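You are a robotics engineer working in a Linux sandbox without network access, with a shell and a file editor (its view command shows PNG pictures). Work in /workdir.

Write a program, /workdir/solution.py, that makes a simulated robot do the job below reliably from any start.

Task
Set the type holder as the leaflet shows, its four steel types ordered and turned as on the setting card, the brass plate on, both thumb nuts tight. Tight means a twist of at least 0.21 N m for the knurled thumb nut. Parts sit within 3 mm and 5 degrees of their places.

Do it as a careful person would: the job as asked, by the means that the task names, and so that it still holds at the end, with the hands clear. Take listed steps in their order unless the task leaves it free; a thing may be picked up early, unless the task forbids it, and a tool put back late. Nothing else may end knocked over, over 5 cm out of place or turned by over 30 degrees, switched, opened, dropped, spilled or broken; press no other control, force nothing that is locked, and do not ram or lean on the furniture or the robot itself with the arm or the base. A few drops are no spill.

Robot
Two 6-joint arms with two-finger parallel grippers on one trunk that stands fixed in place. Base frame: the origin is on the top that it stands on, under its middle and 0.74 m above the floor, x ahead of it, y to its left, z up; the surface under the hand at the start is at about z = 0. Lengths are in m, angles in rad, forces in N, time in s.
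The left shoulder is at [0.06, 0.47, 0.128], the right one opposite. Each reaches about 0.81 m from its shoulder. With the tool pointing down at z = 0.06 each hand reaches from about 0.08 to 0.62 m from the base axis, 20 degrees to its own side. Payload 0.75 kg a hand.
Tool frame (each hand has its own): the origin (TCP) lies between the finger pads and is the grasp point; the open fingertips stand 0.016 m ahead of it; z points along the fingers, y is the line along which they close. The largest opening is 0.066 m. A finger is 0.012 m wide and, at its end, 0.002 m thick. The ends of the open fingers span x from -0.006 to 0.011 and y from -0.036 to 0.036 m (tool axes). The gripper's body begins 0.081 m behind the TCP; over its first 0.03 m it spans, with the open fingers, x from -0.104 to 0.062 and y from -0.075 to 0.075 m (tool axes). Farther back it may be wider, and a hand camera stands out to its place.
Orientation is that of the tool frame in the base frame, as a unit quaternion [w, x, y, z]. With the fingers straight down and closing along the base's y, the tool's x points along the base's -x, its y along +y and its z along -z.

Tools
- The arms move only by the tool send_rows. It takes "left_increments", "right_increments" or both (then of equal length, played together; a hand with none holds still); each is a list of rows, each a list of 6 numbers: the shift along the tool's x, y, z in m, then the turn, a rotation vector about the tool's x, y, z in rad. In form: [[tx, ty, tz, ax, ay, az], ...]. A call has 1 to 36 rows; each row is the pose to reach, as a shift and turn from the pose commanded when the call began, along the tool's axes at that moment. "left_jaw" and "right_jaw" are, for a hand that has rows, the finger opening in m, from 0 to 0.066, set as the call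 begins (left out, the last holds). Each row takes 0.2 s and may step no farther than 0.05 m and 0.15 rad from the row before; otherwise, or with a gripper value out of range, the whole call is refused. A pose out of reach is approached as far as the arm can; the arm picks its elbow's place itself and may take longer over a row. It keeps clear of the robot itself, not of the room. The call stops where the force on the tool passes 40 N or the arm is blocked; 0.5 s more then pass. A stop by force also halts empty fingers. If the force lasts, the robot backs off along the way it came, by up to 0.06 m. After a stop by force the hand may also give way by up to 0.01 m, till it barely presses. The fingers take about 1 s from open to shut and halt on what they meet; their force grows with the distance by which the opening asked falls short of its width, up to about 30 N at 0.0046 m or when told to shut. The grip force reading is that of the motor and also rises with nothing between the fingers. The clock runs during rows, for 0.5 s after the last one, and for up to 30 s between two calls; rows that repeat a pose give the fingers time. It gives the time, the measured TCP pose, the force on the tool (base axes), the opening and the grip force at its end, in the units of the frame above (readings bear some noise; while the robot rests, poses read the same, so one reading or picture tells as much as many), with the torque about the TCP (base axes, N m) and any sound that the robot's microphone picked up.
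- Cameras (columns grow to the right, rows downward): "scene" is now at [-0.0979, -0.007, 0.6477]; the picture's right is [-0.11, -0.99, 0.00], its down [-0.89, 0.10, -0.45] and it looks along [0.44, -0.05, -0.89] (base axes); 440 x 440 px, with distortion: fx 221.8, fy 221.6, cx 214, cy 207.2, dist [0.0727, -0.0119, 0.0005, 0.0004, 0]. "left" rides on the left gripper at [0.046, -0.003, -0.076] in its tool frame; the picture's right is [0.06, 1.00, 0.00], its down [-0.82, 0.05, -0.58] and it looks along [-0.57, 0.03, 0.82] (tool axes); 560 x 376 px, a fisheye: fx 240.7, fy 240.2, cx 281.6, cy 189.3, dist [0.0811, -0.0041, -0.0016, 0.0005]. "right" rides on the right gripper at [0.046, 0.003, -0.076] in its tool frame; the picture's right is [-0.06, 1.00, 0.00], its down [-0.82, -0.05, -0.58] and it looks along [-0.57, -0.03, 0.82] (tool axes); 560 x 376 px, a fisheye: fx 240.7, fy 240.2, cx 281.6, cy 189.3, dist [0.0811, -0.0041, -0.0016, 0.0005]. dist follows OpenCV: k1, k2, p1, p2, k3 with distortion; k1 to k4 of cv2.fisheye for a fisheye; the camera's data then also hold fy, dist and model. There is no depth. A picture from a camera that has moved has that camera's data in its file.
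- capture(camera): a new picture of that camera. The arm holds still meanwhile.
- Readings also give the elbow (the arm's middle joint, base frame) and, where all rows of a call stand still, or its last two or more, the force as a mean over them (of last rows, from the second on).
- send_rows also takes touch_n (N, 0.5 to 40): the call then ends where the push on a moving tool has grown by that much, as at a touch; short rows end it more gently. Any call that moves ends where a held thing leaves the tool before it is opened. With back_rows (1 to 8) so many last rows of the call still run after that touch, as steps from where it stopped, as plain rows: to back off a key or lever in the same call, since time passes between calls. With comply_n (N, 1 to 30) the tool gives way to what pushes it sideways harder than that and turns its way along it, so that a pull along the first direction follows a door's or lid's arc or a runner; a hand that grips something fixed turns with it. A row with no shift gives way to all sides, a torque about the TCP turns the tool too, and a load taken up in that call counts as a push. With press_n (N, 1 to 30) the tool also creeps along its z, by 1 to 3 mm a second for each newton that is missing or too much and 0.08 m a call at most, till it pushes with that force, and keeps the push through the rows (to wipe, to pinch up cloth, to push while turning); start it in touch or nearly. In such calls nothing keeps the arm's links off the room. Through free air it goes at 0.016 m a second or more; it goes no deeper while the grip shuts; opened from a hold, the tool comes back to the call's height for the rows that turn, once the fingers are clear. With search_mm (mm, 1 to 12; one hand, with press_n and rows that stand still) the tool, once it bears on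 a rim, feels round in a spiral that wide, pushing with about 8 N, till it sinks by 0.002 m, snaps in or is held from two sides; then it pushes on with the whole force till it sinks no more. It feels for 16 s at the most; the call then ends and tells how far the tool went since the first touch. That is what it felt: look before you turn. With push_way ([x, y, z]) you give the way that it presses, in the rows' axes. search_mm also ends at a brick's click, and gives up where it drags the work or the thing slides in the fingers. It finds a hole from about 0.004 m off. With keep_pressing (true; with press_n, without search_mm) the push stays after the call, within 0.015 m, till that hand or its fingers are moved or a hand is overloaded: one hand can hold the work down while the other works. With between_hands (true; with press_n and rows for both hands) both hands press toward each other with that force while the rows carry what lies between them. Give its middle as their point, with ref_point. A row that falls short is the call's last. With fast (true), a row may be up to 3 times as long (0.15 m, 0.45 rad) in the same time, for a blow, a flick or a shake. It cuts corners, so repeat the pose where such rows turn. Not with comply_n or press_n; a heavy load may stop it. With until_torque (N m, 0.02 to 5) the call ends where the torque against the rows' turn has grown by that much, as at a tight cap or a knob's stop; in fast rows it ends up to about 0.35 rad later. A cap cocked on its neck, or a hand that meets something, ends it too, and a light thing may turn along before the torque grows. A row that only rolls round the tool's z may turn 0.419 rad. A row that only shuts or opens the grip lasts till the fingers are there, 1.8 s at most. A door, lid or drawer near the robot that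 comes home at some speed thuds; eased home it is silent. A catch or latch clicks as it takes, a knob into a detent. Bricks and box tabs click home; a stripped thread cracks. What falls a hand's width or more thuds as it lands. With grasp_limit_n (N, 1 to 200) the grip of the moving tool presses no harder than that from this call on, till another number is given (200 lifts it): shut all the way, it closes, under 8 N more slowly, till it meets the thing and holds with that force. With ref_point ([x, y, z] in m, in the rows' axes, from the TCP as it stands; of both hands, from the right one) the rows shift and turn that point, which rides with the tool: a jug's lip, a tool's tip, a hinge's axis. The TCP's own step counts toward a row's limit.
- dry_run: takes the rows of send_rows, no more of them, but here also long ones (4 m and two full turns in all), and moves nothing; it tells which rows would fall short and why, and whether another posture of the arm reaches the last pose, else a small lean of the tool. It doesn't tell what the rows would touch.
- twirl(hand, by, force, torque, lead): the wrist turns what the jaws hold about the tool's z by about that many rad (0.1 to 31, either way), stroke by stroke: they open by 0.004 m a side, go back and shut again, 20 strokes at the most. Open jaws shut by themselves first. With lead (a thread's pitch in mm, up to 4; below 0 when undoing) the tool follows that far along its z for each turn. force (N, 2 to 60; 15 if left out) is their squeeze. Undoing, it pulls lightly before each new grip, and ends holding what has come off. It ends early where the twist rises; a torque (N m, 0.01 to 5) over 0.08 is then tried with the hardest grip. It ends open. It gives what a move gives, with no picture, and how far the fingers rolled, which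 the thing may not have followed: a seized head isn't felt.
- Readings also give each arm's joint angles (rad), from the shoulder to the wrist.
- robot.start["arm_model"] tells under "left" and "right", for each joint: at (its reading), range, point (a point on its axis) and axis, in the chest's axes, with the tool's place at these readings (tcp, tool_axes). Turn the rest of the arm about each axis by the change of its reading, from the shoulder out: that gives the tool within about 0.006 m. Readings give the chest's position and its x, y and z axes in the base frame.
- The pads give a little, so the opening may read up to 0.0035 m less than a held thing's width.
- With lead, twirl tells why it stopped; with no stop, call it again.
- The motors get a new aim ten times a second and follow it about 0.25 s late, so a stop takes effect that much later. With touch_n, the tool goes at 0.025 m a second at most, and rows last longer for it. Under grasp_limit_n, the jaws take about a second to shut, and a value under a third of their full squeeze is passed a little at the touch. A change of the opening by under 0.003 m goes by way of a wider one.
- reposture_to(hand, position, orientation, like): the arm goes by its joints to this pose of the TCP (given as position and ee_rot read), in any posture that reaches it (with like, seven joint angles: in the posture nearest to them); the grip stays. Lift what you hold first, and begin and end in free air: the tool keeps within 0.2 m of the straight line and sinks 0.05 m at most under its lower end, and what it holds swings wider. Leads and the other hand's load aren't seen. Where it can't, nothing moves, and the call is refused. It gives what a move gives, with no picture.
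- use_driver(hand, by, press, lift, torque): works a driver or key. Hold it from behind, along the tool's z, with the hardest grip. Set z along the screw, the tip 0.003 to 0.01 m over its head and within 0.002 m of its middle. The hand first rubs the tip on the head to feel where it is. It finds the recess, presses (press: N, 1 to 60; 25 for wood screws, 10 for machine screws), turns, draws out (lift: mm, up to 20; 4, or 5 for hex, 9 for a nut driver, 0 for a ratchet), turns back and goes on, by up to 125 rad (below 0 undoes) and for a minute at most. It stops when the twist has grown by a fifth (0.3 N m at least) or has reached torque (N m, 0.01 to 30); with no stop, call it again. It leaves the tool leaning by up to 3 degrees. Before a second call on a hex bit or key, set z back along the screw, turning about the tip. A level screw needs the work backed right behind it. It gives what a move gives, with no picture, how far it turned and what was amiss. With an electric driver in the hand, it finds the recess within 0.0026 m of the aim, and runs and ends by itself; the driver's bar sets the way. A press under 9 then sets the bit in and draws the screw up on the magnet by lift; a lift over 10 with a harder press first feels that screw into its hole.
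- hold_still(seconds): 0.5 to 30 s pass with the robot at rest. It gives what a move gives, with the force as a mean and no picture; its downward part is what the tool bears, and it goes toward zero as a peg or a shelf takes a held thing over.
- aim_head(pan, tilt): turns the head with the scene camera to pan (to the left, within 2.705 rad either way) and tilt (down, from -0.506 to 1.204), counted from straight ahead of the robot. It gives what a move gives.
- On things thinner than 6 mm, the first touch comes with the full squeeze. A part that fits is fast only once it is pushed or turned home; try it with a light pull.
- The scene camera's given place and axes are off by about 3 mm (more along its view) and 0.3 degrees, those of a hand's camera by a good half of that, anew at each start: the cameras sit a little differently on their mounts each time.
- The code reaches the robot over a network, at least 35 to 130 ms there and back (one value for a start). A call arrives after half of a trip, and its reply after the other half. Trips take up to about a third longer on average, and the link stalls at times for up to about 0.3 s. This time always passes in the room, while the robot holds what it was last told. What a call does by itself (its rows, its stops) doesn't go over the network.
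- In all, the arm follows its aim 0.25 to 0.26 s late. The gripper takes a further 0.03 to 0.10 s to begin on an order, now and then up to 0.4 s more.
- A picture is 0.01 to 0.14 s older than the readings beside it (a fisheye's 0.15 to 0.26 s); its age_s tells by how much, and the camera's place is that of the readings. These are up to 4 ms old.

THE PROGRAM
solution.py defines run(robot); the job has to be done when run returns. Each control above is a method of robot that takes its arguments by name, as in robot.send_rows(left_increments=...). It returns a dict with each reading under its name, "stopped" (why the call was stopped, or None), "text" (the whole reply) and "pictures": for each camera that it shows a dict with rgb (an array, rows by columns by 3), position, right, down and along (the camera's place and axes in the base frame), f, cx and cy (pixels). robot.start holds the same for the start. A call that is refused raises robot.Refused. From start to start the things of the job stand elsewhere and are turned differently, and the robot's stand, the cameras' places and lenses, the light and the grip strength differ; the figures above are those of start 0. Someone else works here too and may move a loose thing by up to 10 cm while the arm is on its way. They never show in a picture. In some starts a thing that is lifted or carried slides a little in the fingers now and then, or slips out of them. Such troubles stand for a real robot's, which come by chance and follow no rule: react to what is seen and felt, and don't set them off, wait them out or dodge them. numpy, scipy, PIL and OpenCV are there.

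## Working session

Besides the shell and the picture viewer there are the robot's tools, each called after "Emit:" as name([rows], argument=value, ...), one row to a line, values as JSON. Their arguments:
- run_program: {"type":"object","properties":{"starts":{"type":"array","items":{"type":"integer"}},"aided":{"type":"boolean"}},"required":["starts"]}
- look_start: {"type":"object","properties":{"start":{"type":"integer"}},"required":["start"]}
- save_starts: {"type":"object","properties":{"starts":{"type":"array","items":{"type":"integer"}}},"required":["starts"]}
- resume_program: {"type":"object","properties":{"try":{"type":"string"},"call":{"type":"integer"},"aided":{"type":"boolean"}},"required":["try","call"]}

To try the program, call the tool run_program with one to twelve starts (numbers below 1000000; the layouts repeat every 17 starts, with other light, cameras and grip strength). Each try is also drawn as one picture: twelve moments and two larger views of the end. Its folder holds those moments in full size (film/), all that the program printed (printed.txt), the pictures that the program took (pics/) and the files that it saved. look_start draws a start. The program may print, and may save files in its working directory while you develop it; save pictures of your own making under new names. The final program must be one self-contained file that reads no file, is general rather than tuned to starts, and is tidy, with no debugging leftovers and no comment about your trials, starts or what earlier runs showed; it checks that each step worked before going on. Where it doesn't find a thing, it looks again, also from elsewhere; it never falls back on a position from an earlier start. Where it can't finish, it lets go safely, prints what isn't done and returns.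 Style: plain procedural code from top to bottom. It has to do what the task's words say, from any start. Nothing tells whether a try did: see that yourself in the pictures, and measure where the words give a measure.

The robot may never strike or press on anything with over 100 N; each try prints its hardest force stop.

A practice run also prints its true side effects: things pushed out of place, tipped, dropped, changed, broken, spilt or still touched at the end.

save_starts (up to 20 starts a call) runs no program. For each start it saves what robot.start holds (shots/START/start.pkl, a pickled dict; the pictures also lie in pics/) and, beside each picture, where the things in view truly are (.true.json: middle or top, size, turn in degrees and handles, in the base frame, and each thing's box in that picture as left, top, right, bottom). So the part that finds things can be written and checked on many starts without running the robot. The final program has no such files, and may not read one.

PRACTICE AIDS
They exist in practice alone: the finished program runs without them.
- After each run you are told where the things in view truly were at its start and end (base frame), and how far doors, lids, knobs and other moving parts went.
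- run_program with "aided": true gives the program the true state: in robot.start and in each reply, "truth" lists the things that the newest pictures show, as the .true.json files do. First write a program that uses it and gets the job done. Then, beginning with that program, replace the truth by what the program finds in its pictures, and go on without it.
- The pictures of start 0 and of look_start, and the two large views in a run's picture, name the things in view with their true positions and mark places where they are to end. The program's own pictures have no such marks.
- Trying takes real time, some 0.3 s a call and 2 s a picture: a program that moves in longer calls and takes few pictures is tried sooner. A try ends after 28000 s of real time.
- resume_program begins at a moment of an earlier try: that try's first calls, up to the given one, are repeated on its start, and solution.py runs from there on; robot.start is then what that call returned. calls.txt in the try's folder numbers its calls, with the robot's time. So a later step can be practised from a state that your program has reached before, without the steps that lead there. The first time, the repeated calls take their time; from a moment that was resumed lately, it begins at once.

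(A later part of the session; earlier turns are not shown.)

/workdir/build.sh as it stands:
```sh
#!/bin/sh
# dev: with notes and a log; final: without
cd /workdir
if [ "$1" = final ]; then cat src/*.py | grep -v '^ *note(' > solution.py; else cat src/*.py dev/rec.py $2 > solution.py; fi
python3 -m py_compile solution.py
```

```bash
cd /workdir && cat src/60_finding.py; 
```

```text
# ---------------------------------------------------------------- finding things

HEAD_POSES = ((0.0, 1.1), (0.3, 0.95), (-0.3, 0.95))
DOUBTFUL, SURE = 0.22, 0.37  # shares of a thing's outline that a close look shows


def scene_view(pan, tilt):
    for hand in HANDS:
        park(hand)
    if np.abs(np.subtract(state["reply"]["head pan, tilt"], (pan, tilt))).max() > 0.02:
        state["robot"].aim_head(pan=pan, tilt=tilt)
        state["reply"] = state["robot"].hold_still(seconds=0.5)
    picture = state["robot"].capture(camera="scene")["pictures"]["scene"]
    arms = [corners_of([(-0.15, 0.12, y - 0.06, y + 0.06, 0, 0.45)]) for y in (state[hand]["point"][0][1] for hand in HANDS)]
    return blanked(view_of(picture, camera_of(picture)), arms)


def tall_solids():
    return [solid for solid in state["fixed"] if solid[1][0][5] > 0.15]


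def without_sheets(view):
    return blanked(view, hulls(tall_solids()))


def find_fixtures():
    """Finds the leaflet, the card, the holder, the tray and the plate on its rest with the scene camera."""
    wanted = dict(leaflet=((0.2, 0.6), (-0.45, 0.45), 0, np.arange(-0.5, 0.51, 0.1)),
                  card=((0.2, 0.6), (-0.45, 0.45), 0, np.arange(-0.5, 0.51, 0.1)),
                  holder=((0.05, 0.4), (-0.2, 0.3), 0, np.arange(-0.2, 0.21, 0.1)),
                  tray=((0.05, 0.4), (0.0, 0.5), 0, [-0.15, 0, 0.15]),
                  plate=((-0.05, 0.45), (-0.45, 0.2), REST[1][5], np.arange(-1.5, 1.6, 0.2)))
    for head_pose in HEAD_POSES:
        view = scene_view(*head_pose)
        for name in list(wanted):
            pose = search_table(without_sheets(view), name, *wanted[name])
            if pose is None:
                continue
            del wanted[name]
            state[name] = pose
            if name in SHEETS:
                state["fixed"].append(sheet_solid(name, pose))
            elif name == "plate":
                state["things"].append(dict(name="plate", pose=pose))
                state["rest"] = levelled(pose, 0)
                state["fixed"].append((state["rest"], REST))
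            else:
                state["fixed"].append((pose, SHAPES[name]["boxes"]))
        if not wanted:
            break
    note("fixtures missing", list(wanted)) if wanted else 0
    if "holder" in wanted or "plate" in wanted:
        raise Trouble("the holder or the plate was not found")
    return view


def calibrate(hand):
    """Learns the arm's joint offsets from a look along the holder."""
    use(hand)
    holder, side = state["holder"], np.sign(state[hand]["point"][0][1])
    doubt = state[hand]["doubt"]
    for along, height in ((0.085, 0.15), (0.12, 0.19), (0.06, 0.2)):
        x, y, _ = apply(holder, (0, side * along, 0))
        travel(hand, within_reach(hand, tool_over(max(x, 0.14), y, height, -side * np.pi / 2)), jaw=OPEN)
        picture = state["robot"].capture(camera=hand)["pictures"][hand]
        measure_mount(hand, picture)
        view = hand_view(hand, picture)
        guesses = [holder @ upright(0, 0, z, yaw) for yaw in np.arange(-0.1, 0.11, 0.05) for z in (-0.008, 0, 0.008)]
        seen = sighting(view, SHAPES["holder"], sweep(view, SHAPES["holder"], guesses, 0.036, 0.003, 4), FIXED, holder, (12, 8, 6, 4, 3, 2, 2))
        note("calibrate", hand, mm(step_between(holder, seen["pose"])), seen["score"])
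        if seen["score"] > 0.5:
            learn(view, seen)
            state[hand]["doubt"] = doubt
            learn(view, sighting(view, SHAPES["holder"], [holder], FIXED, holder))
            return
    raise Trouble("the %s hand's camera did not find the holder" % hand)


def hover_over(spot, height, roll):
    """Takes the nearer hand over a spot, so that its camera sees what is there. Gives the hand, or None."""
    for lean in (0, 0.25, 0.5):
        for hand in sorted(HANDS, key=lambda hand: np.linalg.norm(spot[:2] - state[hand]["point"][0][:2])):
            yaw = bearing(hand, spot)
            for more in (0, 0.8, -0.8, 1.6, -1.6):
                axes = turn((0, 0, yaw)) @ turn((0, -lean, 0)) @ turn((0, 0, roll + more)) @ DOWN
                pose = frame(spot - height * axes[:, 2], axes)
                if posture(hand, pose, 0.05) is not None and clearance(apply(pose, gripper_points(OPEN)), solids()) > 0.02:
                    use(hand)
                    route = free_route(hand, pose, OPEN)
                    if route:
                        follow(hand, route, OPEN)
                        return hand
    return None


def loose(*names):
    return [thing for thing in state["things"] if thing["name"] in names]


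def forget(thing):
    state["things"] = [other for other in state["things"] if other is not thing]


def lacking(names):
    """How many of the types, the nuts or the plate are not accounted for."""
    number = {TYPES: len(SIGNS), NUTS: len(STUDS)}.get(names, 1)
    return number - sum(thing["name"] in names for thing in state["things"] + state["done"])


def small_things_lack():
    return lacking(TYPES) > 0 or lacking(NUTS) > 0


def enter(name, pose, score):
    """Notes a loose thing in place of its older entry; where that makes one too many, the least certain is dropped."""
    for thing in loose(*TYPES, *NUTS):
        if thing["name"] == name and name in SIGNS or distance(thing["pose"], pose) < 0.015:
            forget(thing)
    state["things"].append(dict(name=name, pose=pose, score=score))
    for names in (TYPES, NUTS):
        if lacking(names) < 0 and loose(*names):
            forget(min(loose(*names), key=lambda thing: thing["score"] + (thing["name"] in SIGNS)))


def without_edges(view, name):
    """The view without a fixture's edges, which would pass for those of a part that lies on it."""
    form, mask = assembly() if name == "holder" else SHAPES[name], view["mask"].copy()
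    pose = sighting(view, form, [state[name]] + sweep(view, form, [state[name]], 0.012, 0.0015), LOOSE)["pose"]
    edges = outline(view, form, pose)[0][:, None]
    ends = project(view, edges[..., :3] + [[-0.003], [0.003]] * edges[..., 3:6], pose)
    return dict(view, mask=cv2.polylines(mask, np.round(ends).astype(np.int32), False, 0, 4))


def judged(view, kind, start):
    """The sighting of a type or nut, scored by how much of its outline shows."""
    seen = sighting(view, FROM_AFAR[kind], [start], LOOSE)
    return dict(seen, kind=kind, score=share_shown(view, FROM_AFAR[kind], seen["pose"]))


def examine(view, spot, fixture=None, reach=0.026):
    """The sighting of the type or nut that a hand's picture shows near a spot, on the table or on a fixture."""
    low = hulls(solid for solid in solids() if solid[1][0][5] < 0.035 and distance(solid[0], frame(spot)) < 0.25)
    clear = blanked(view, [hull for hull in low if hull[:, 2].max() > spot[2] + 0.002], 0)
    unset = [sign for sign in SIGNS if all(thing["name"] != sign for thing in state["done"])]
    likeness, sign, pose = read_sign(clear, spot, reach, unset) if unset else (0, None, None)
    sights = [judged(clear, sign, pose)] if likeness > 0.8 else []
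    if not sights or sights[0]["score"] < SURE:
        clear = without_edges(clear, fixture) if fixture else clear
        for kind in ("nut", "fallen") + ("tipped",) * (lacking(NUTS) > 0 and not fixture):
            guesses = [upright(*spot, yaw) for yaw in np.arange(1 if kind == "nut" else 32) * np.pi / 16]
            sights += [judged(clear, kind, start) for start in sweep(clear, FROM_AFAR[kind], guesses, reach, 0.002, 6)]
    sights = [dict(seen, score=0.0) if fixture and clearance([seen["pose"][:3, 3]], solids()) > 0.005 else seen for seen in sights]
    note("examine", spot * 1e3, max(sights, key=lambda seen: seen["score"])["kind"], max(seen["score"] for seen in sights), sign, float(likeness))
    return max(sights, key=lambda seen: seen["score"])


def look_at(spot, height=0.13, roll=0.0, fixture=None):
    """Looks closely at a spot and notes the thing there. A doubtful sight has to be borne out from another side."""
    sights = []
    for more in (0, 1.2, -1.2):
        hand = hover_over(spot, height, roll + more)
        if not hand:
            return
        view = snap(hand)
        seen = examine(view, spot, fixture)
        support = [other["score"] for other in sights if other["kind"] == seen["kind"] and distance(other["pose"], seen["pose"]) < 0.008]
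        if seen["score"] + max(support, default=0) / 4 > SURE:
            pose = seen["pose"] if seen["kind"] == "fallen" else learn(view, seen)
            return enter(seen["kind"], levelled(pose, spot[2]), seen["score"])
        sights.append(seen)
        best = max(sights, key=lambda one: one["score"])
        if best["score"] < DOUBTFUL:
            return
        spot = np.r_[best["pose"][:2, 3], spot[2]]


def find_small_things(view, checked, height=0.13, roll=0.0):
    """Looks closely at each likely spot in a picture that is not yet checked, until all types and nuts are known."""
    clear = blanked(view, hulls(solids()), 0)
    spots = [spot for spot in busy_spots(view, hulls(solids())) if "hand" not in view or distance(frame(spot), view["camera"]) < 0.36]
    for seen in [small_thing_at(clear, spot, 0.024, ("type", "fallen", "nut")) for spot in spots[:12]]:
        spot = seen["pose"][:3, 3] * (1, 1, 0)
        free = clearance([spot + 0.01 * UP], solids()) > 0.004 and clearance([spot + 0.01 * UP], tall_solids()) > 0.025
        note("spot", spot * 1e3, seen["kind"], seen["score"], free)
        if small_things_lack() and seen["score"] > 0.4 and free and all(np.linalg.norm(spot - other) > 0.012 for other in checked):
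            checked.append(spot)
            look_at(spot, height, roll)


def survey(checked):
    """Looks over the table with the hands' cameras, around the holder first."""
    for offset in sorted(((x, y, 0) for x in (-0.13, 0, 0.13) for y in np.arange(-0.35, 0.36, 0.14)), key=np.linalg.norm):
        place = apply(state["holder"], offset)
        hand = small_things_lack() and hover_over(place, 0.2, 0.0)
        if hand:
            note("survey", place * 1e3)
            find_small_things(snap(hand), checked)


def search_tops():
    """Looks for what may have come to lie on the tray, on the holder or on the plate's rest."""
    covered = any(thing["name"] == "plate" for thing in state["done"])
    middle, end = (POCKET_FLOOR + SIGN_TOP, NUT_SEAT) if covered else (BLOCK_TOP, PAD_TOP)
    tops = [("tray", square(0, 0, TRAY_TOP, 0.025))] * ("tray" in state)
    tops += [("holder", [(0, side * 0.018, middle), (0, side * 0.05, middle), (0, side * 0.08, end)]) for side in (1, -1)]
    tops += [("rest", [(0, y, REST[0][5]) for y in (-0.035, 0, 0.035)])] * covered
    for fixture, spots in tops:
        spots = apply(state[fixture], spots)
        hand = small_things_lack() and hover_over(spots.mean(0), 0.14, 0.0)
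        if hand:
            view = snap(hand)
            for seen, spot in sorted(((examine(view, spot, fixture), spot) for spot in spots), key=lambda one: -one[0]["score"])[:2]:
                if seen["score"] > DOUBTFUL and small_things_lack():
                    look_at(np.r_[seen["pose"][:2, 3], spot[2]], fixture=fixture)


def find_plate(view):
    """Looks for a plate that has left its place. One of its ends may lie on something."""
    pose = search_table(without_sheets(view), "plate", (-0.05, 0.5), (-0.5, 0.4), 0.005, np.arange(-1.5, 1.6, 0.2))
    if pose is not None:
        state["things"].append(dict(name="plate", pose=pose, askew=True))


def missing():
    return sum(max(0, lacking(names)) for names in (TYPES, NUTS, ("plate",)))


def search():
    """Looks for whatever is missing, each time from elsewhere."""
    for attempt, head_pose in enumerate(HEAD_POSES):
        if not missing():
            break
        note("search", missing(), attempt)
        view, checked = scene_view(*head_pose), []
        if lacking(("plate",)):
            find_plate(view)
        if small_things_lack():
            find_small_things(view, checked, (0.13, 0.11, 0.15)[attempt], (0, 0.7, -0.7)[attempt])
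        if not attempt:
            search_tops()
            survey(checked)
    state["unfound"] = missing()


def find(*names):
    """The loose things with these names. Whatever has gone missing is looked for first, as it may lie in the way."""
    if missing() > state["unfound"] or not loose(*names):
        search()
    if not loose(*names):
        state["things"] = loose("plate")
        raise Trouble("the %s was not found" % names[0])
    return loose(*names)
```

```bash
cd /workdir && cat src/70_handling.py; 
```

```text
# ---------------------------------------------------------------- choosing grips

HOVER = 0.04
PLAY, LEAST_PLAY = 0.014, 0.008  # how much wider than a thing the fingers open
PAD = np.array([0.003, 0.0, 0.0128])  # where the fingers' ends bear, in the tool's axes


def width_of(thing, grip):
    if thing["name"] == "fallen" and abs(grip[0, 1]) > 0.7:
        return SIGN_TOP
    if thing["name"] == "fallen" and apply(inverse(LYING["fallen"]) @ grip, PAD)[2] > HEAD[4] + 0.004:
        return 2 * HEAD[1]
    return 2 * (NUT_RADIUS if thing["name"] in NUTS else SHANK[1] if thing["name"] in TYPES else PLATE_BOX[1])


def opening_for(thing, grip, tool):
    """How wide the fingers open around a thing: less where they are short of room."""
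    width = width_of(thing, grip)
    room = clearance(apply(tool, gripper_points(width + PLAY)), solids(thing))
    return width + np.clip(PLAY + 2 * (room - 0.005), LEAST_PLAY, PLAY)


def grip_at(height, yaw, lean):
    return tool_over(0, 0, height, yaw) @ frame(axes=turn((0, lean, 0))) @ frame(-PAD)


def turning_grips(name, height, rise=0.0):
    """Grips on a lying thing, that high up it once it stands. Those with the camera underneath cost more."""
    poses = [shifted(LYING[name] @ grip_at(height, yaw, sense * lean), rise * UP)
             for yaw, sense in ((0, -1), (np.pi, 1)) for lean in (0.65, 0.92, 1.25, 1.57, 1.9)]
    return [(0.2 * (pose[2, 0] < -0.5), pose) for pose in poses if apply(pose, gripper_points(OPEN))[:, 2].min() > 0]


def grips(name):
    """The ways to hold a thing, each as a cost and the tool's pose in the thing's axes."""
    leans = (0, 0.15, -0.15, 0.3, -0.3, 0.45, -0.45)
    if name == "nut":
        return [(abs(lean), grip_at(0.008, yaw, lean)) for yaw in np.arange(12) * np.pi / 6 for lean in (0, 0.25, -0.25, 0.5, -0.5)]
    if name == "plate":
        return [(abs(lean) + 40 * height, grip_at(height + 0.006 * abs(lean), yaw, lean))
                for yaw in (np.pi / 2, -np.pi / 2) for lean in leans for height in (0, 0.0045)]
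    if name == "fallen":
        by_head = [(cost + 0.3, grip) for cost, grip in turning_grips(name, 0.035, 0.002)]
        by_ends = [(0.5 + abs(lean), grip_at(0.0105, yaw, lean)) for yaw in (np.pi / 2, -np.pi / 2) for lean in (0, 0.3, -0.3)]
        return turning_grips(name, 0.017, 0.003) + by_head + by_ends
    if name in LYING:
        return turning_grips(name, dict(tipped=0.0095, overturned=0.0135)[name])
    return [(abs(lean), grip_at(0.021, yaw, lean)) for yaw in np.arange(4) * np.pi / 2 for lean in leans]


def effort(hand, pose, opening, around):
    """How awkward a pose of the tool is, with the way down to it; endless where it won't do."""
    points = apply(pose, gripper_points(opening))
    if points[:, 2].min() < 0:
        return np.inf
    above = posture(hand, shifted(pose, HOVER * UP))
    if above is None or posture(hand, pose) is None:
        return np.inf
    room = clearance(np.vstack([points + z * UP for z in (0.004, 0.02, HOVER)]), around)
    if room < 0.003 or clearance(points[apply(inverse(pose), points)[:, 2] < -0.07], around) < 0.012:
        return np.inf
    return 40 * max(0, 0.015 - room) + max(0, 0.8 - above[2], above[2] - 2.4) + max(0, 0.7 - above[4]) + 0.04 * above[5] ** 2


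def tried_before(hand, pose):
    """A cost for holds like those that have already failed in this step."""
    return sum(0.3 * np.exp(-3 * np.sum(step_between(other, pose)[3:] ** 2)) for used, other in state["tried"] if used == hand)


def holds(thing, pose, among=None):
    """The hands and grips that can hold a thing at a pose, the handiest first, each with its cost."""
    around = [solid for solid in solids(thing) if distance(solid[0], pose) < 0.45]
    if among is None:
        among = [(cost + tried_before(hand, pose @ grip), hand, grip) for hand in HANDS for cost, grip in grips(thing["name"])]
    found = [(cost + effort(hand, pose @ grip, width_of(thing, grip) + LEAST_PLAY, around), hand, grip) for cost, hand, grip in among]
    return sorted((hold for hold in found if hold[0] < np.inf), key=lambda hold: hold[0])


def best_way(thing, sources, targets):
    """The cheapest of these holds that also works at one of the targets: its cost, hand and grip, and that target."""
    ways = sorted((hold + (target,) for target in targets for hold in holds(thing, target, sources)), key=lambda way: way[0])
    return next((way for way in ways if can_get_to(way[1], way[3] @ way[2])), None)


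def free_poses(thing, near, least=0.025):
    """For place after place on the table, those near a point first, the poses that leave room around the thing."""
    around, points = solids(thing), shape_of(thing)["edges"][::9, :3]
    places = [np.array([x, y, 0]) for x in np.arange(0.09, 0.43, 0.03) for y in np.arange(-0.36, 0.37, 0.03)]
    places.sort(key=lambda place: np.linalg.norm(place[:2] - near[:2]) + 3 * max(0, 0.07 - clearance([place + 0.005 * UP], around)))
    for place in places:
        poses = [upright(*place, yaw) for yaw in np.arange(8) * np.pi / 4]
        poses = [pose for pose in poses if clearance(apply(pose, points), around) > least]
        if poses:
            yield poses


def way_by_table(thing, sources, targets):
    """Like best_way, but to a place on the table from which another hold leads on to a target."""
    ends = sorted((hold + (target,) for target in targets[:32] for hold in holds(thing, target)), key=lambda way: way[0])
    onward, ways = [], []
    for cost, hand, grip, target in ends:
        known = any(hand == other and np.allclose(grip, same) for _, other, same in onward)
        if len(onward) < 6 and not known and can_get_to(hand, target @ grip):
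            onward.append((cost, hand, grip))
    for poses in islice(free_poses(thing, np.array([0.22, 0])), 80):
        for pose in poses:
            first = onward and holds(thing, pose, sources)
            second = first and holds(thing, pose, onward)
            for x, y in ((0.005, 0.005), (-0.005, -0.005), (0.005, -0.005), (-0.005, 0.005)):  # it may come to lie a little off
                second = [hold for hold in second if holds(thing, pose @ upright(x, y, 0, 0), [hold])]
            if second:
                ways.append((first[0][0] + second[0][0], first[0], second[0], pose))
        if len(ways) > 25:
            break
    for cost, first, second, pose in sorted(ways, key=lambda way: way[0]):
        if all(can_get_to(hand, pose @ grip) for _, hand, grip in (second, first)):
            return cost, first[1], first[2], pose
    return None


# ---------------------------------------------------------------- picking up and putting down

def locate(hand, thing, reach):
    """Sees a loose thing anew from close by; it is forgotten where it is no longer there as it was."""
    view, pose, name, askew = snap(hand), thing["pose"], thing["name"], thing.get("askew", False)
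    if name in SIGNS and reach > 0.01:
        starts = [read_sign(view, pose[:3, 3], reach, [name])[2]]
    elif name in LYING:
        guesses = [pose @ upright(0, 0, z, yaw) for yaw in np.arange(-3, 4) * 0.05 for z in (-0.003, 0, 0.003)]
        starts = sweep(view, SHAPES[name], guesses, reach, 0.0015, 9)
        starts = [max(starts, key=lambda start: judged(view, name, start)["score"])]
    else:
        turns = [(tilt, 0, yaw) for yaw in (0, -0.06, 0.06) for tilt in ((0, -0.08, 0.08) if askew else (0,))]
        starts = sweep(view, SHAPES[name], [pose @ frame(axes=turn(vector)) for vector in turns], reach, 0.0015, 2)
    seen = sighting(view, SHAPES[name], along_holes(starts) if name == "plate" else starts, ASKEW if askew else LOOSE)
    note("locate", name, mm(step_between(pose, seen["pose"])), seen["score"])
    is_round = name in ("nut", "overturned")
    if seen["score"] < 0.35 or not is_round and abs(wrap(yaw_of(seen["pose"]) - yaw_of(pose))) > 0.25:
        forget(thing)
        raise Trouble("the %s is not where it was" % name)
    found = learn(view, seen)
    if askew:
        thing["pose"] = shifted(found, max(0, -apply(found, corners_of([PLATE_BOX]))[:, 2].min()) * UP)
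    else:
        thing["pose"] = upright(*found[:2, 3], pose[2, 3], yaw_of(pose if is_round else found))
    if name == "nut" and reach < 0.01 and shows_collar(view, found):
        thing["name"] = "overturned"
        raise Trouble("the nut lies upside down")


def holding(hand):
    return state[hand]["held"] is not None and reading(hand, "grip_width") > 0.004


def see_hold(hand, floor=-1.0):
    """Measures how the held thing sits in the fingers, by what shows of it above a floor. Gives the picture's view."""
    thing = state[hand]["held"]
    if not holding(hand):
        raise Trouble("the %s has slipped out of the fingers" % thing["name"])
    if thing["name"] in TYPES and reading(hand, "grip_width") < thing["width"] - 0.003:  # it has slid from its shank to its head
        along = LYING.get(thing["name"], np.eye(4))[:3, 2]
        thing.update(in_hand=thing["in_hand"] @ frame(-0.013 * along), width=reading(hand, "grip_width"))
    view, before, form = snap(hand), thing["in_hand"], shape_of(thing)
    own = dict(view, camera=state[hand]["mount"])
    form = dict(form, edges=form["edges"][apply(held_pose(hand), form["edges"][:, :3])[:, 2] > floor])
    axes, lever = before[:3, :3].T, before[:3, 3] - PAD
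    slack = np.block([[axes, axes @ np.cross(np.eye(3), lever).T], [np.zeros((3, 3)), axes]]) * (0.003, 0.0005, 0.003, 0.012, 0.08, 0.012)
    nearby = [(0, 0, 0), (1, 0, 0), (-1, 0, 0), (0, 1.5, 0), (0, 0, 1.5), (0, 0, -1.5)]
    farther = [(x, z, tilt) for x in (-2, 0, 2) for z in (-1.5, 1.5, 3) for tilt in (-5, -2.5, 0, 2.5, 5)]
    needed = 0.3
    for steps, caution in ((nearby, 0.01), (farther, 0.003)):
        fits = [fit(own, form, nudged(before, slack @ (x, 0, z, 0, tilt, 0)), before, slack @ slack.T, (6, 4, 3, 2, 2)) for x, z, tilt in steps]
        pose, score, _ = max(fits, key=lambda result: result[1] - caution * np.sum(np.linalg.solve(slack, step_between(before, result[0])) ** 2))
        note("in hand", mm(step_between(before, pose)), score, "width", reading(hand, "grip_width") * 1e3)
        if score > needed:
            thing["in_hand"], needed = pose, score + 0.15
        if score > 0.47:
            break
    return view


def lift(hand):
    """Lifts what has just been gripped; a thing that lies close by an arm's foot is first drawn away from it."""
    points = apply(held_pose(hand), shape_of(state[hand]["held"])["edges"][:, :3])
    for arm in HANDS:
        away = (points - state[arm]["point"][0]) * (1, 1, 0)
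        missing = 0.11 - np.linalg.norm(away, axis=1).min()
        if missing > 0:
            move(hand, shifted(tool_pose(hand), missing * unit(away.mean(0)) + 0.005 * UP), stride=0.008)
    move(hand, shifted(tool_pose(hand), HOVER * UP), stride=0.01, rest=2)


def close_in(hand, goal, tolerance, tries):
    """Settles at a grip, or just clear of the table where the fingertips meet that first. Gives the distance that is left."""
    left = settle(hand, goal, tolerance, tries)
    high = tool_pose(hand)[2, 3] - goal[2, 3]
    note("close in", mm(step_between(goal, tool_pose(hand))), high * 1e3, reading(hand, "wrist_force")) if left > tolerance or reading(hand, "wrist_force")[2] > 10 else 0
    if reading(hand, "wrist_force")[2] > 10 and high < 0.008:
        goal = shifted(goal, (max(high, 0) + 0.002) * UP)
        move(hand, goal, rest=1)
        left = settle(hand, goal, tolerance, 1)
    return left


def pick_up(thing, hand, grip):
    state["tried"].append((hand, thing["pose"] @ grip))
    use(hand)
    travel(hand, shifted(thing["pose"] @ grip, HOVER * UP), jaw=opening_for(thing, grip, thing["pose"] @ grip))
    locate(hand, thing, 0.02)
    settle(hand, shifted(thing["pose"] @ grip, 0.75 * HOVER * UP), 0.002, 1)
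    close_in(hand, thing["pose"] @ grip, 0.002, 2)
    move(hand, tool_pose(hand), rest=1)
    locate(hand, thing, 0.004)
    if close_in(hand, thing["pose"] @ grip, 0.0015, 2) > 0.003 and close_in(hand, thing["pose"] @ grip, 0.003, 3) > 0.005:
        raise Trouble("the fingers do not get around the %s" % thing["name"])
    slid = step_between(thing["pose"] @ grip, tool_pose(hand))
    thing.update(grip=grip, in_hand=inverse(nudged(grip, slid * (1, 0, 1, 0, 1, 0))))
    forget(thing)
    width = set_jaw(hand, 0.0)
    note("shut", thing["name"], hand, mm(slid), width * 1e3, reading(hand, "grasp_force"))
    if not -0.004 < width - width_of(thing, grip) < 0.003:
        raise Trouble("the fingers did not close on the %s" % thing["name"])
    thing.update(width=width, barred=[])
    state[hand]["held"] = thing
    lift(hand)
    see_hold(hand)


def held_pose(hand):
    return tool_pose(hand) @ state[hand]["held"]["in_hand"]


def tool_for(hand, pose, height=0.0):
    """The tool's pose that puts the held thing at a pose, or that high above it."""
    return shifted(pose, height * UP) @ inverse(state[hand]["held"]["in_hand"])


def press_down(hand, force, rows=3, **options):
    stopped = send(hand, np.zeros((rows, 6)), press_n=force, push_way=(-tool_pose(hand)[2, :3]).tolist(), **options)
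    note("press", force, options, stopped, [l for l in state["reply"]["text"].split("\n") if "since" in l or "sound" in l], reading(hand, "wrist_force"))
    state[hand]["lead"] = np.zeros(6)
    return stopped


def let_go(hand):
    thing, state[hand]["held"] = state[hand]["held"], None
    set_jaw(hand, opening_for(thing, thing["grip"], tool_pose(hand)) - 0.001)
    move(hand, shifted(tool_pose(hand), HOVER * UP), stride=0.01, rest=2)


def grip_for(hand, pose):
    """The grip to go by in setting the held thing down: as it now sits in the fingers, else as it was taken."""
    thing = state[hand]["held"]
    now = inverse(thing["in_hand"])
    return now if holds(thing, shifted(pose, 0.003 * UP), [(0, hand, now)]) else thing["grip"]


def put_down(hand, pose):
    """Sets the held thing on the table; what is stood up by this is looked at afresh."""
    thing = state[hand]["held"]
    travel(hand, shifted(pose @ grip_for(hand, pose), HOVER * UP))
    see_hold(hand)
    grip = grip_for(hand, pose)
    move(hand, shifted(pose @ grip, 0.008 * UP), stride=0.012)
    press_down(hand, 2, 8)
    if (tool_pose(hand) @ inverse(grip))[2, 3] > pose[2, 3] + 0.003:
        move(hand, pose @ grip, stride=0.003, rest=1)
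    note("put down", mm(step_between(pose, held_pose(hand))))
    rests = tool_pose(hand) @ inverse(grip)
    if rests[2, 3] > pose[2, 3] + 0.011 + 0.003 * len(thing["barred"]):
        thing["barred"].append(pose)
        raise Trouble("something lies where the %s is to be put down" % thing["name"])
    let_go(hand)
    if pose[2, 2] > 0.5:
        thing.update(pose=levelled(rests, pose[2, 3]), askew=False)
        state["things"].append(thing)
    elif thing["name"] == "overturned":
        enter("tipped", levelled(rests @ LYING["overturned"], 0), thing["score"])
    else:
        look_at(apply(rests, LYING[thing["name"]][:3, 3]) * (1, 1, 0))


def take(thing, targets):
    """Picks a thing up so that it can go to one of the targets, by way of the table if need be. Gives the hand and that target."""
    for _ in range(3):
        handy, count = holds(thing, thing["pose"]), 24 if thing["name"] in LYING else 10
        for spare in (0.006, 0.0):
            sources = list(islice((hold for hold in handy if can_get_to(hold[1], thing["pose"] @ hold[2], spare)), count))
            if sources:
                break
        else:
            forget(thing)
            raise Trouble("no hand can grip the %s" % thing["name"])
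        way = best_way(thing, sources, targets)
        relay = None if way else way_by_table(thing, sources, targets)
        if not way and not relay:
            break
        _, hand, grip, target = way or relay
        note("take", thing["name"], hand, "direct" if way else "relay", (way or relay)[0], "lean %.2f" % np.arccos(-grip[2, 2]), thing["pose"][:3, 3] * 1e3, target[:3, 3] * 1e3, width_of(thing, grip) * 1e3)
        pick_up(thing, hand, grip)
        if way:
            return hand, target
        put_down(hand, target)
        state["tried"].pop()
    raise Trouble("no hand can bring the %s to its place" % thing["name"])


def stand_up(thing):
    """Gives a lying thing the quarter turn toward standing."""
    if thing["name"] == "overturned":
        poses = [thing["pose"] @ upright(0, 0, 0, yaw) for yaw in np.arange(8) * np.pi / 4]
        leaning = [(cost, hand, grip) for hand in HANDS for cost, grip in grips("overturned") if grip[2, 2] > -0.9]
        thing["pose"] = min(poses, key=lambda pose: min((hold[0] for hold in holds(thing, pose, leaning)), default=np.inf))
    places = islice(free_poses(thing, np.array([0.2, 0.25 * np.sign(thing["pose"][1, 3])]), 0.038), 0, 24, 2)
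    put_down(*take(thing, [pose @ inverse(LYING[thing["name"]]) for poses in places for pose in poses]))


def standing(name, *lying):
    """The loose things of that name; while there is none, those that lie are stood up."""
    for _ in SIGNS:
        if find(name, *lying) and not loose(name):
            stand_up(loose(*lying)[0])
    return find(name)


def free_hand(hand):
    """Gets a hand empty and clear after a step has gone wrong."""
    if not holding(hand):
        state[hand]["held"] = None
        if reading(hand, "grasp_force") > 5:
            set_jaw(hand, reading(hand, "grip_width") + PLAY)
    above = raised(hand, tool_pose(hand), 0.11)
    if above is not None and tool_pose(hand)[2, 3] < 0.1:
        move(hand, above, stride=0.01)
    thing = state[hand]["held"]
    if thing:
        roomy = clearance(apply(thing["pose"], shape_of(thing)["edges"][:, :3]), robot_solids()) > 0.01
        back = [[thing["pose"]]] if roomy and thing["pose"][2, 3] < POCKET_FLOOR else []
        for poses in chain(back, free_poses(thing, tool_pose(hand)[:3, 3])):
            poses = [shifted(pose, 0.004 * UP) for pose in poses if all(distance(pose, other) > 0.05 for other in thing["barred"])]
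            way = best_way(thing, [(0, hand, thing["grip"])], poses)
            if way:
                return put_down(hand, shifted(way[3], -0.004 * UP))
        raise Trouble("there is no room to put the %s down" % thing["name"])
```

```bash
cd /workdir && cat src/80_job.py; cat dev/rec.py; ls runs | tail -15
```

```text
# ---------------------------------------------------------------- setting things on the holder

def see_holder(view, reach, *others):
    """Corrects the arm's offsets, and the view, by the holder in a hand's picture. Tells whether the holder was seen."""
    hand, holder, form = view["hand"], state["holder"], assembly()
    held = state[hand]["held"]
    hiding = [(thing["pose"], shape_of(thing)["boxes"]) for thing in others] + ([(held_pose(hand), shape_of(held)["boxes"])] if held else [])
    clear = blanked(view, hulls(hiding))
    seen = sighting(clear, form, [holder] + sweep(clear, form, [holder], reach, 0.0012), FIXED, holder, (6, 4, 3, 2, 2))
    note("holder", mm(step_between(holder, seen["pose"])), seen["score"])
    if seen["score"] > 0.35:
        learn(view, seen)
    return seen["score"] > 0.35


def see_hold_and_holder(hand, reach, floor=-1.0):
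    if not see_holder(see_hold(hand, floor), reach):
        raise Trouble("the holder is not seen clearly")


def height_over(hand, seat):
    return held_pose(hand)[2, 3] - seat[2, 3]


def is_in(hand, seat, depth):
    """Whether the held thing is well below the rim, in the middle of its seat and upright."""
    off = inverse(seat) @ held_pose(hand)
    return off[2, 3] < min(0.007, depth - 0.003) and np.hypot(*off[:2, 3]) < 0.007 and off[2, 2] > np.cos(0.14)


def fit_in(hand, seat, depth):
    """Brings the held thing over its seat, which lies that deep under a rim, and feels it in."""
    name = state[hand]["held"]["name"]
    travel(hand, within_reach(hand, tool_for(hand, seat, STUD_TOP + 0.012 - seat[2, 3])))
    see_hold_and_holder(hand, 0.012)
    for attempt in range(5):
        if posture(hand, tool_for(hand, seat), 0) is None or held_pose(hand)[2, 2] < np.cos(0.5):
            break
        settle(hand, tool_for(hand, seat, depth + 0.008), 0.001, 2)
        move(hand, tool_pose(hand), rest=1)
        see_hold_and_holder(hand, 0.004)
        note("off", mm(step_between(seat, held_pose(hand))))
        settle(hand, tool_for(hand, seat, depth + 0.004), 0.0008)
        note("settled", mm(step_between(seat, held_pose(hand))))
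        move(hand, tool_for(hand, seat, depth - 0.006), stride=0.002)
        note("lowered", mm(step_between(seat, held_pose(hand))), reading(hand, "wrist_force"))
        if height_over(hand, seat) < depth - 0.003:
            move(hand, tool_for(hand, seat, -0.001), stride=0.003, rest=1)
        elif name != "nut" or attempt % 2:
            press_down(hand, 6, search_mm=3 if name == "nut" else 4)
        note("after", mm(step_between(seat, held_pose(hand))), reading(hand, "wrist_force"))
        see_hold_and_holder(hand, 0.004, BLOCK_TOP + 0.002)
        note("seen after", mm(step_between(seat, held_pose(hand))))
        if is_in(hand, seat, depth):
            return
        move(hand, shifted(tool_pose(hand), (depth + 0.012 - height_over(hand, seat)) * UP), stride=0.005)
    raise Trouble("the %s does not go in" % name)


def seen_height(hand, thing):
    """How far a thing on the holder is seen to stand above its pose; None where it is not seen there."""
    view, pose, own = snap(hand), thing["pose"], shape_of(thing)
    if not see_holder(view, 0.008, thing):
        return None
    around = joined(SHAPES["holder"], *[moved(shape_of(other), inverse(state["holder"]) @ other["pose"]) for other in state["done"] if other is not thing])
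    form = shape([own["edges"]], np.vstack([own["boxes"], moved(around, inverse(pose) @ state["holder"])["boxes"]]) if thing["name"] != "nut" else own["boxes"])
    doubt = np.diag([0.0006, 0.0006, 0.008, 0.01, 0.01, 0.02]) ** 2
    fits = [fit(view, form, shifted(pose, z * UP), pose, doubt) for z in np.arange(-0.002, 0.013, 0.002)]
    found, score, _ = max(fits, key=lambda result: result[1])
    note("seated", thing["name"], mm(step_between(pose, found)), score)
    return found[2, 3] - pose[2, 3] if score > 0.3 else None


def set_on_holder(thing, seats, depth, play=0.0045):
    """Sets a thing in one of these seats and sees that it stays there; where the picture doesn't show it, the table is searched."""
    hand, seat = take(thing, seats)
    fit_in(hand, seat, depth)
    let_go(hand)
    thing["pose"] = seat
    height, absent = seen_height(hand, thing), missing()
    if height is None:
        search()
    elif height > play:
        state["things"].append(dict(thing, pose=shifted(seat, height * UP)))
    if missing() < absent:
        raise Trouble("the %s does not sit in its place" % thing["name"])
    state["done"].append(thing)
    state["unfound"] = min(state["unfound"], missing())


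def set_type(sign):
    set_on_holder(standing(sign, "fallen")[0], [state["holder"] @ frame((0, POCKETS[sign], POCKET_FLOOR))], BLOCK_TOP - POCKET_FLOOR)


def set_plate():
    thing = find("plate")[0]
    flip = np.pi * (abs(wrap(yaw_of(thing["pose"]) - yaw_of(state["holder"]))) > np.pi / 2)
    thing["pose"] = thing["pose"] @ upright(0, 0, 0, flip)
    set_on_holder(thing, [state["holder"] @ frame((0, 0, PAD_TOP))], STUD_TOP - PAD_TOP)


def set_nut(stud):
    place = apply(state["holder"], (0, stud, THREAD_START))
    thing = min(standing(*NUTS), key=lambda nut: np.linalg.norm(nut["pose"][:3, 3] - place))
    thing.update(stud=stud, turned=0.0, twists=[])
    set_on_holder(thing, [upright(*place, yaw) for yaw in np.arange(12) * np.pi / 6], STUD_TOP - THREAD_START, 0.007)


# ---------------------------------------------------------------- tightening

TURNING_JAW = 0.046
LEAST_TWIST, FULL_TWIST = 0.22, 0.32  # N m beyond the wrist's own friction; the task asks for 0.21


def roll_of(hand):
    return roll_in(hand, read_angles(hand))


def roll_to(hand, angle, pace, **options):
    """Rolls the wrist alone, by that much a row. Gives why it stopped, or None."""
    before, by = read_angles(hand), angle - roll_of(hand)
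    count, stopped = int(abs(by) / pace) + 1, None
    for rows in np.array_split(np.arange(count), count // 36 + 1):
        stopped = stopped or send(hand, [(0, 0, 0, 0, 0, by * (i + 1) / count) for i in range(len(rows))], **options)
    lead = np.clip(state[hand]["lead"] + before - read_angles(hand), -1.5 * DEAD_BAND, 1.5 * DEAD_BAND)
    state[hand]["lead"] = np.r_[lead[:5], 0] * (not stopped)
    return stopped


def free_rolls(hand, centre):
    """The longest run of wrist angles at which the gripper over a nut keeps clear of everything."""
    points, runs = gripper_points(TURNING_JAW), [[]]
    for roll in np.arange(-2.7, 2.71, 0.15):
        pose = rolled(hand, centre, roll)
        reached = posture(hand, pose) is not None and posture(hand, shifted(pose, HOVER * UP), 0.02) is not None
        if reached and clearance(apply(pose, points[points[:, 2] < -0.03]), solids()) > 0.018:
            runs[-1].append(roll)
        else:
            runs.append([])
    return max(runs, key=len)


def allowed_roll(hand, centre, rolls):
    """How far along these wrist angles the robot lets the hand roll."""
    while len(rolls) > 1 and objection(hand, [rolled(hand, centre, roll) for roll in rolls]):
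        rolls = rolls[:max(1, len(rolls) - 2)]
    return rolls[-1]


def hand_over_nut(centre):
    """Takes the hand with the more room over a nut. Gives that hand and the wrist angles between which it can turn."""
    room, used = {hand: free_rolls(hand, centre) for hand in HANDS}, [hand for hand, _ in state["tried"]]
    for hand in sorted(HANDS, key=lambda hand: 10 * used.count(hand) + 20 * distance(tool_pose(hand), frame(centre)) - min(len(room[hand]), 24)):
        rolls, middle = room[hand], len(room[hand]) // 2
        if len(rolls) < 6:
            continue
        use(hand)
        route = free_route(hand, rolled(hand, centre + HOVER * UP, rolls[middle]), TURNING_JAW)
        if route:
            state["tried"].append((hand, frame(centre)))
            follow(hand, route, TURNING_JAW)
            return hand, allowed_roll(hand, centre, rolls[middle::-1]), allowed_roll(hand, centre, rolls[middle:])
    raise Trouble("there is no room to turn the nut")


def twist_home(hand, end, friction):
    """Turns the gripped nut on in small steps, to the full twist or till the fingers slip. Gives the twist that it bore."""
    twists, start, borne = [0.0, 0.0], tool_pose(hand), 0.0
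    for step in range(20):
        send(hand, [(0, 0, 0, 0, 0, 0.035)] * 3)
        twists.append(reading(hand, "ft_torque")[2] - friction)
        note("twist", "%.3f" % roll_of(hand), twists[-1], reading(hand, "grip_width") * 1e3, tool_pose(hand)[:3, 3] * 1e3, [l for l in state["reply"]["text"].split("\n") if "heard" in l])
        borne = max(borne, np.mean(twists[-3:]))
        free, past_peak = step > 4 and borne < 0.09, borne > LEAST_TWIST and np.mean(twists[-2:]) < borne - 0.08
        if borne > FULL_TWIST or free or past_peak or roll_of(hand) > end or distance(start, tool_pose(hand)) > 0.0025:
            break
    return borne


def stroke(hand, last, frictions):
    """Turns the gripped nut toward a wrist angle. Gives how far it ran freely, and the twist at which it then stuck (else 0)."""
    start, first = tool_pose(hand), roll_of(hand)
    while roll_of(hand) < last - 0.1 and distance(start, tool_pose(hand)) < 0.005:
        stopped = roll_to(hand, last, 0.08, until_torque=0.1)
        note("stroke", roll_of(hand), reading(hand, "ft_torque")[2], (tool_pose(hand)[:3, 3] - start[:3, 3]) * 1e3, reading(hand, "wrist_force"), stopped and stopped[:70])
        if not stopped:
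            frictions.append(reading(hand, "ft_torque")[2])
            break
        if "torque" not in stopped:
            raise Trouble("turning the nut was stopped (%s)" % stopped)
        ran = roll_of(hand) - first
        twist = twist_home(hand, last + 0.1, max(0.08, np.median(frictions)))
        if twist > 0.13:
            return ran, twist
    return roll_of(hand) - first, 0.0


def is_tight(nut):
    """Whether the nut has stuck in two grips or more, and borne enough; the more grips agree, the less margin is needed."""
    twists = nut["twists"]
    return len(twists) > 1 and max(twists) > max(LEAST_TWIST, 0.3 - 0.02 * len(twists))


def tighten(nut):
    """Runs a nut down its stud, stroke by stroke, until it holds the twist. Each free stroke centres the hand on the stud."""
    centre = np.r_[nut["pose"][:2, 3], NUT_SEAT + 0.023]
    hand, first, last = hand_over_nut(centre)
    note("rolls", hand, first, last)
    if last - first < 0.7:
        raise Trouble("there is no room to turn the nut")
    move(hand, frame(centre + 0.015 * UP, tool_pose(hand)[:3, :3]), rest=2)
    seen = seen_height(hand, nut) is not None
    frictions, stuck = [0.1], 0
    for _ in range(int(60 / (last - first)) + 3):
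        if roll_to(hand, first, 0.3):
            raise Trouble("the open fingers met something")
        settle(hand, rolled(hand, centre + 0.015 * UP, first), 0.004, 1)
        settle(hand, rolled(hand, centre, first), 0.0015, 2)
        width = set_jaw(hand, 0.0)
        if not -0.0045 < width - 2 * NUT_RADIUS < 0.0015:
            if width < NUT_RADIUS and not seen:
                state["done"].pop()
            raise Trouble("the fingers did not close on the nut")
        ran, twist = stroke(hand, last, frictions)
        if not twist:
            note("centre", (tool_pose(hand)[:3, 3] - centre) * 1e3)
            centre[:2] += 0.6 * np.clip(tool_pose(hand)[:2, 3] - centre[:2], -0.006, 0.006)
        nut["turned"] += ran
        nut["twists"] = nut["twists"] * int(ran < 1.0) + [twist] * int(twist > 0)
        stuck += twist > 0
        set_jaw(hand, TURNING_JAW)
        move(hand, frame(centre + 0.012 * UP, tool_pose(hand)[:3, :3]), stride=0.01)
        if is_tight(nut) or stuck > 3:
            break
    move(hand, frame(centre + HOVER * UP, tool_pose(hand)[:3, :3]), stride=0.01, rest=2)
    note("tightened", is_tight(nut), nut["turned"], np.array(nut["twists"]) * 100)
    nut["pose"] = levelled(nut["pose"], NUT_SEAT)
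    height = seen_height(hand, nut) if is_tight(nut) else None
    if height is None or height > (0.006 if nut["turned"] > 32 else 0.002):
        raise Trouble("the nut is not tight on the plate")


def screw_on(stud):
    if state["done"][-1].get("stud") != stud:
        set_nut(stud)
        state["tried"] = []
    tighten(state["done"][-1])


# ---------------------------------------------------------------- the job

def persist(step, *arguments):
    """Does a step; where it goes wrong, clears the hands and begins it anew. Tells whether it got done."""
    state["tried"] = []
    for attempt in range(14):
        try:
            if attempt:
                for hand in HANDS:
                    free_hand(hand)
            step(*arguments)
            return True
        except Trouble as trouble:
            note("TROUBLE", trouble)
            print("Trouble: %s." % trouble)
    return False


def prepare():
    state.update(fixed=robot_solids(), things=[])
    view = find_fixtures()
    for hand in HANDS[::-1]:
        calibrate(hand)
    find_small_things(view, [])


def withdraw():
    for hand in HANDS:
        free_hand(hand)
    for hand in HANDS:
        park(hand)


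def run(robot):
    cv2.setNumThreads(1)
    state.update(robot=robot, reply=robot.start, fixed=[], things=[], done=[], unfound=0)
    for hand in HANDS:
        set_up_arm(hand)
        set_up_camera(hand)
    steps = [("finding the parts", prepare)] + [("setting the type " + sign, set_type, sign) for sign in SIGNS]
    steps.append(("putting the plate on", set_plate))
    steps += [("screwing the %s nut on tight" % side, screw_on, stud) for stud, side in zip(STUDS, ("right", "left"))]
    while steps and persist(*steps[0][1:]):
        steps.pop(0)
    if not persist(withdraw):
        steps.append(("taking the hands away",))
    print("Not done: %s." % ", ".join(step[0] for step in steps) if steps else "Done.")




import pickle, time, traceback
class Rec:
    def __init__(s,robot):
        s._r=robot; s.start=robot.start; s.Refused=robot.Refused; s.log=[('start',{},robot.start)]; s.f=open('notes.txt','w')
    def __getattr__(s,n):
        f=getattr(s._r,n)
        def g(**kw):
            try: r=f(**kw)
            except s.Refused as e: s.log.append((n,kw,None)); note('REFUSED',n,str(e)[:200]); raise
            s.log.append((n,kw,r)); return r
        return g
    def dump(s): pickle.dump([(n,kw if n!='dry_run' else {},r and {k:v for k,v in r.items() if k!='pictures'}) for n,kw,r in s.log],open('log.pkl','wb'))
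def note(*a):
    R=state['robot']; np.set_printoptions(precision=1,suppress=True,linewidth=200)
    print('#%d'%(len(R.log)-1),*[('%.2f'%x if isinstance(x,float) else x) for x in a],file=R.f,flush=True)
def mm(step): return np.r_[step[:3]*1e3,np.degrees(step[3:])]
_run=run
def run(robot):
    robot=Rec(robot)
    try: _run(robot)
    except Exception: print(traceback.format_exc()[-700:])
    finally: robot.dump()
034_start5
035_start1
035_start7
036_start125
036_start126
036_start127
036_start128
036_start129
036_start130
036_start131
036_start132
036_start133
036_start134
036_start135
036_start136
```

```bash
cd /workdir && ./build.sh final && wc solution.py && grep -n "note\|mm(" solution.py; python3 -m pyflakes solution.py 2>&1 | head; python3 - <<'E'
import ast,collections
src=open('/workdir/solution.py').read(); t=ast.parse(src)
names=collections.Counter(n.id for n in ast.walk(t) if isinstance(n,ast.Name) and isinstance(n.ctx,ast.Load))
for n in t.body:
    if isinstance(n,ast.FunctionDef):
        if not names[n.name]: print('unused fn',n.name)
        st={x.id for x in ast.walk(n) if isinstance(x,ast.Name) and isinstance(x.ctx,ast.Store)}|{a.arg for a in n.args.args}
        ld={x.id for x in ast.walk(n) if isinstance(x,ast.Name) and isinstance(x.ctx,ast.Load)}
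        if st-ld-{'_'}: print(n.name,st-ld-{'_'})
    elif isinstance(n,ast.Assign):
        for x in ast.walk(n):
            if isinstance(x,ast.Name) and isinstance(x.ctx,ast.Store) and not names[x.id]: print('unused',x.id)
print(max(len(l) for l in src.split('\n')), sum(len(l)>140 for l in src.split('\n')))
E
ls runs/036_start132
```

```text
 1845 11313 88919 solution.py
1128:    """Looks closely at a spot and notes the thing there. A doubtful sight has to be borne out from another side."""
python3.13: No module named pyflakes
unused fn run
160 9
calls.txt
film
film.png
log.pkl
notes.txt
pics
printed.txt
solution.py
```

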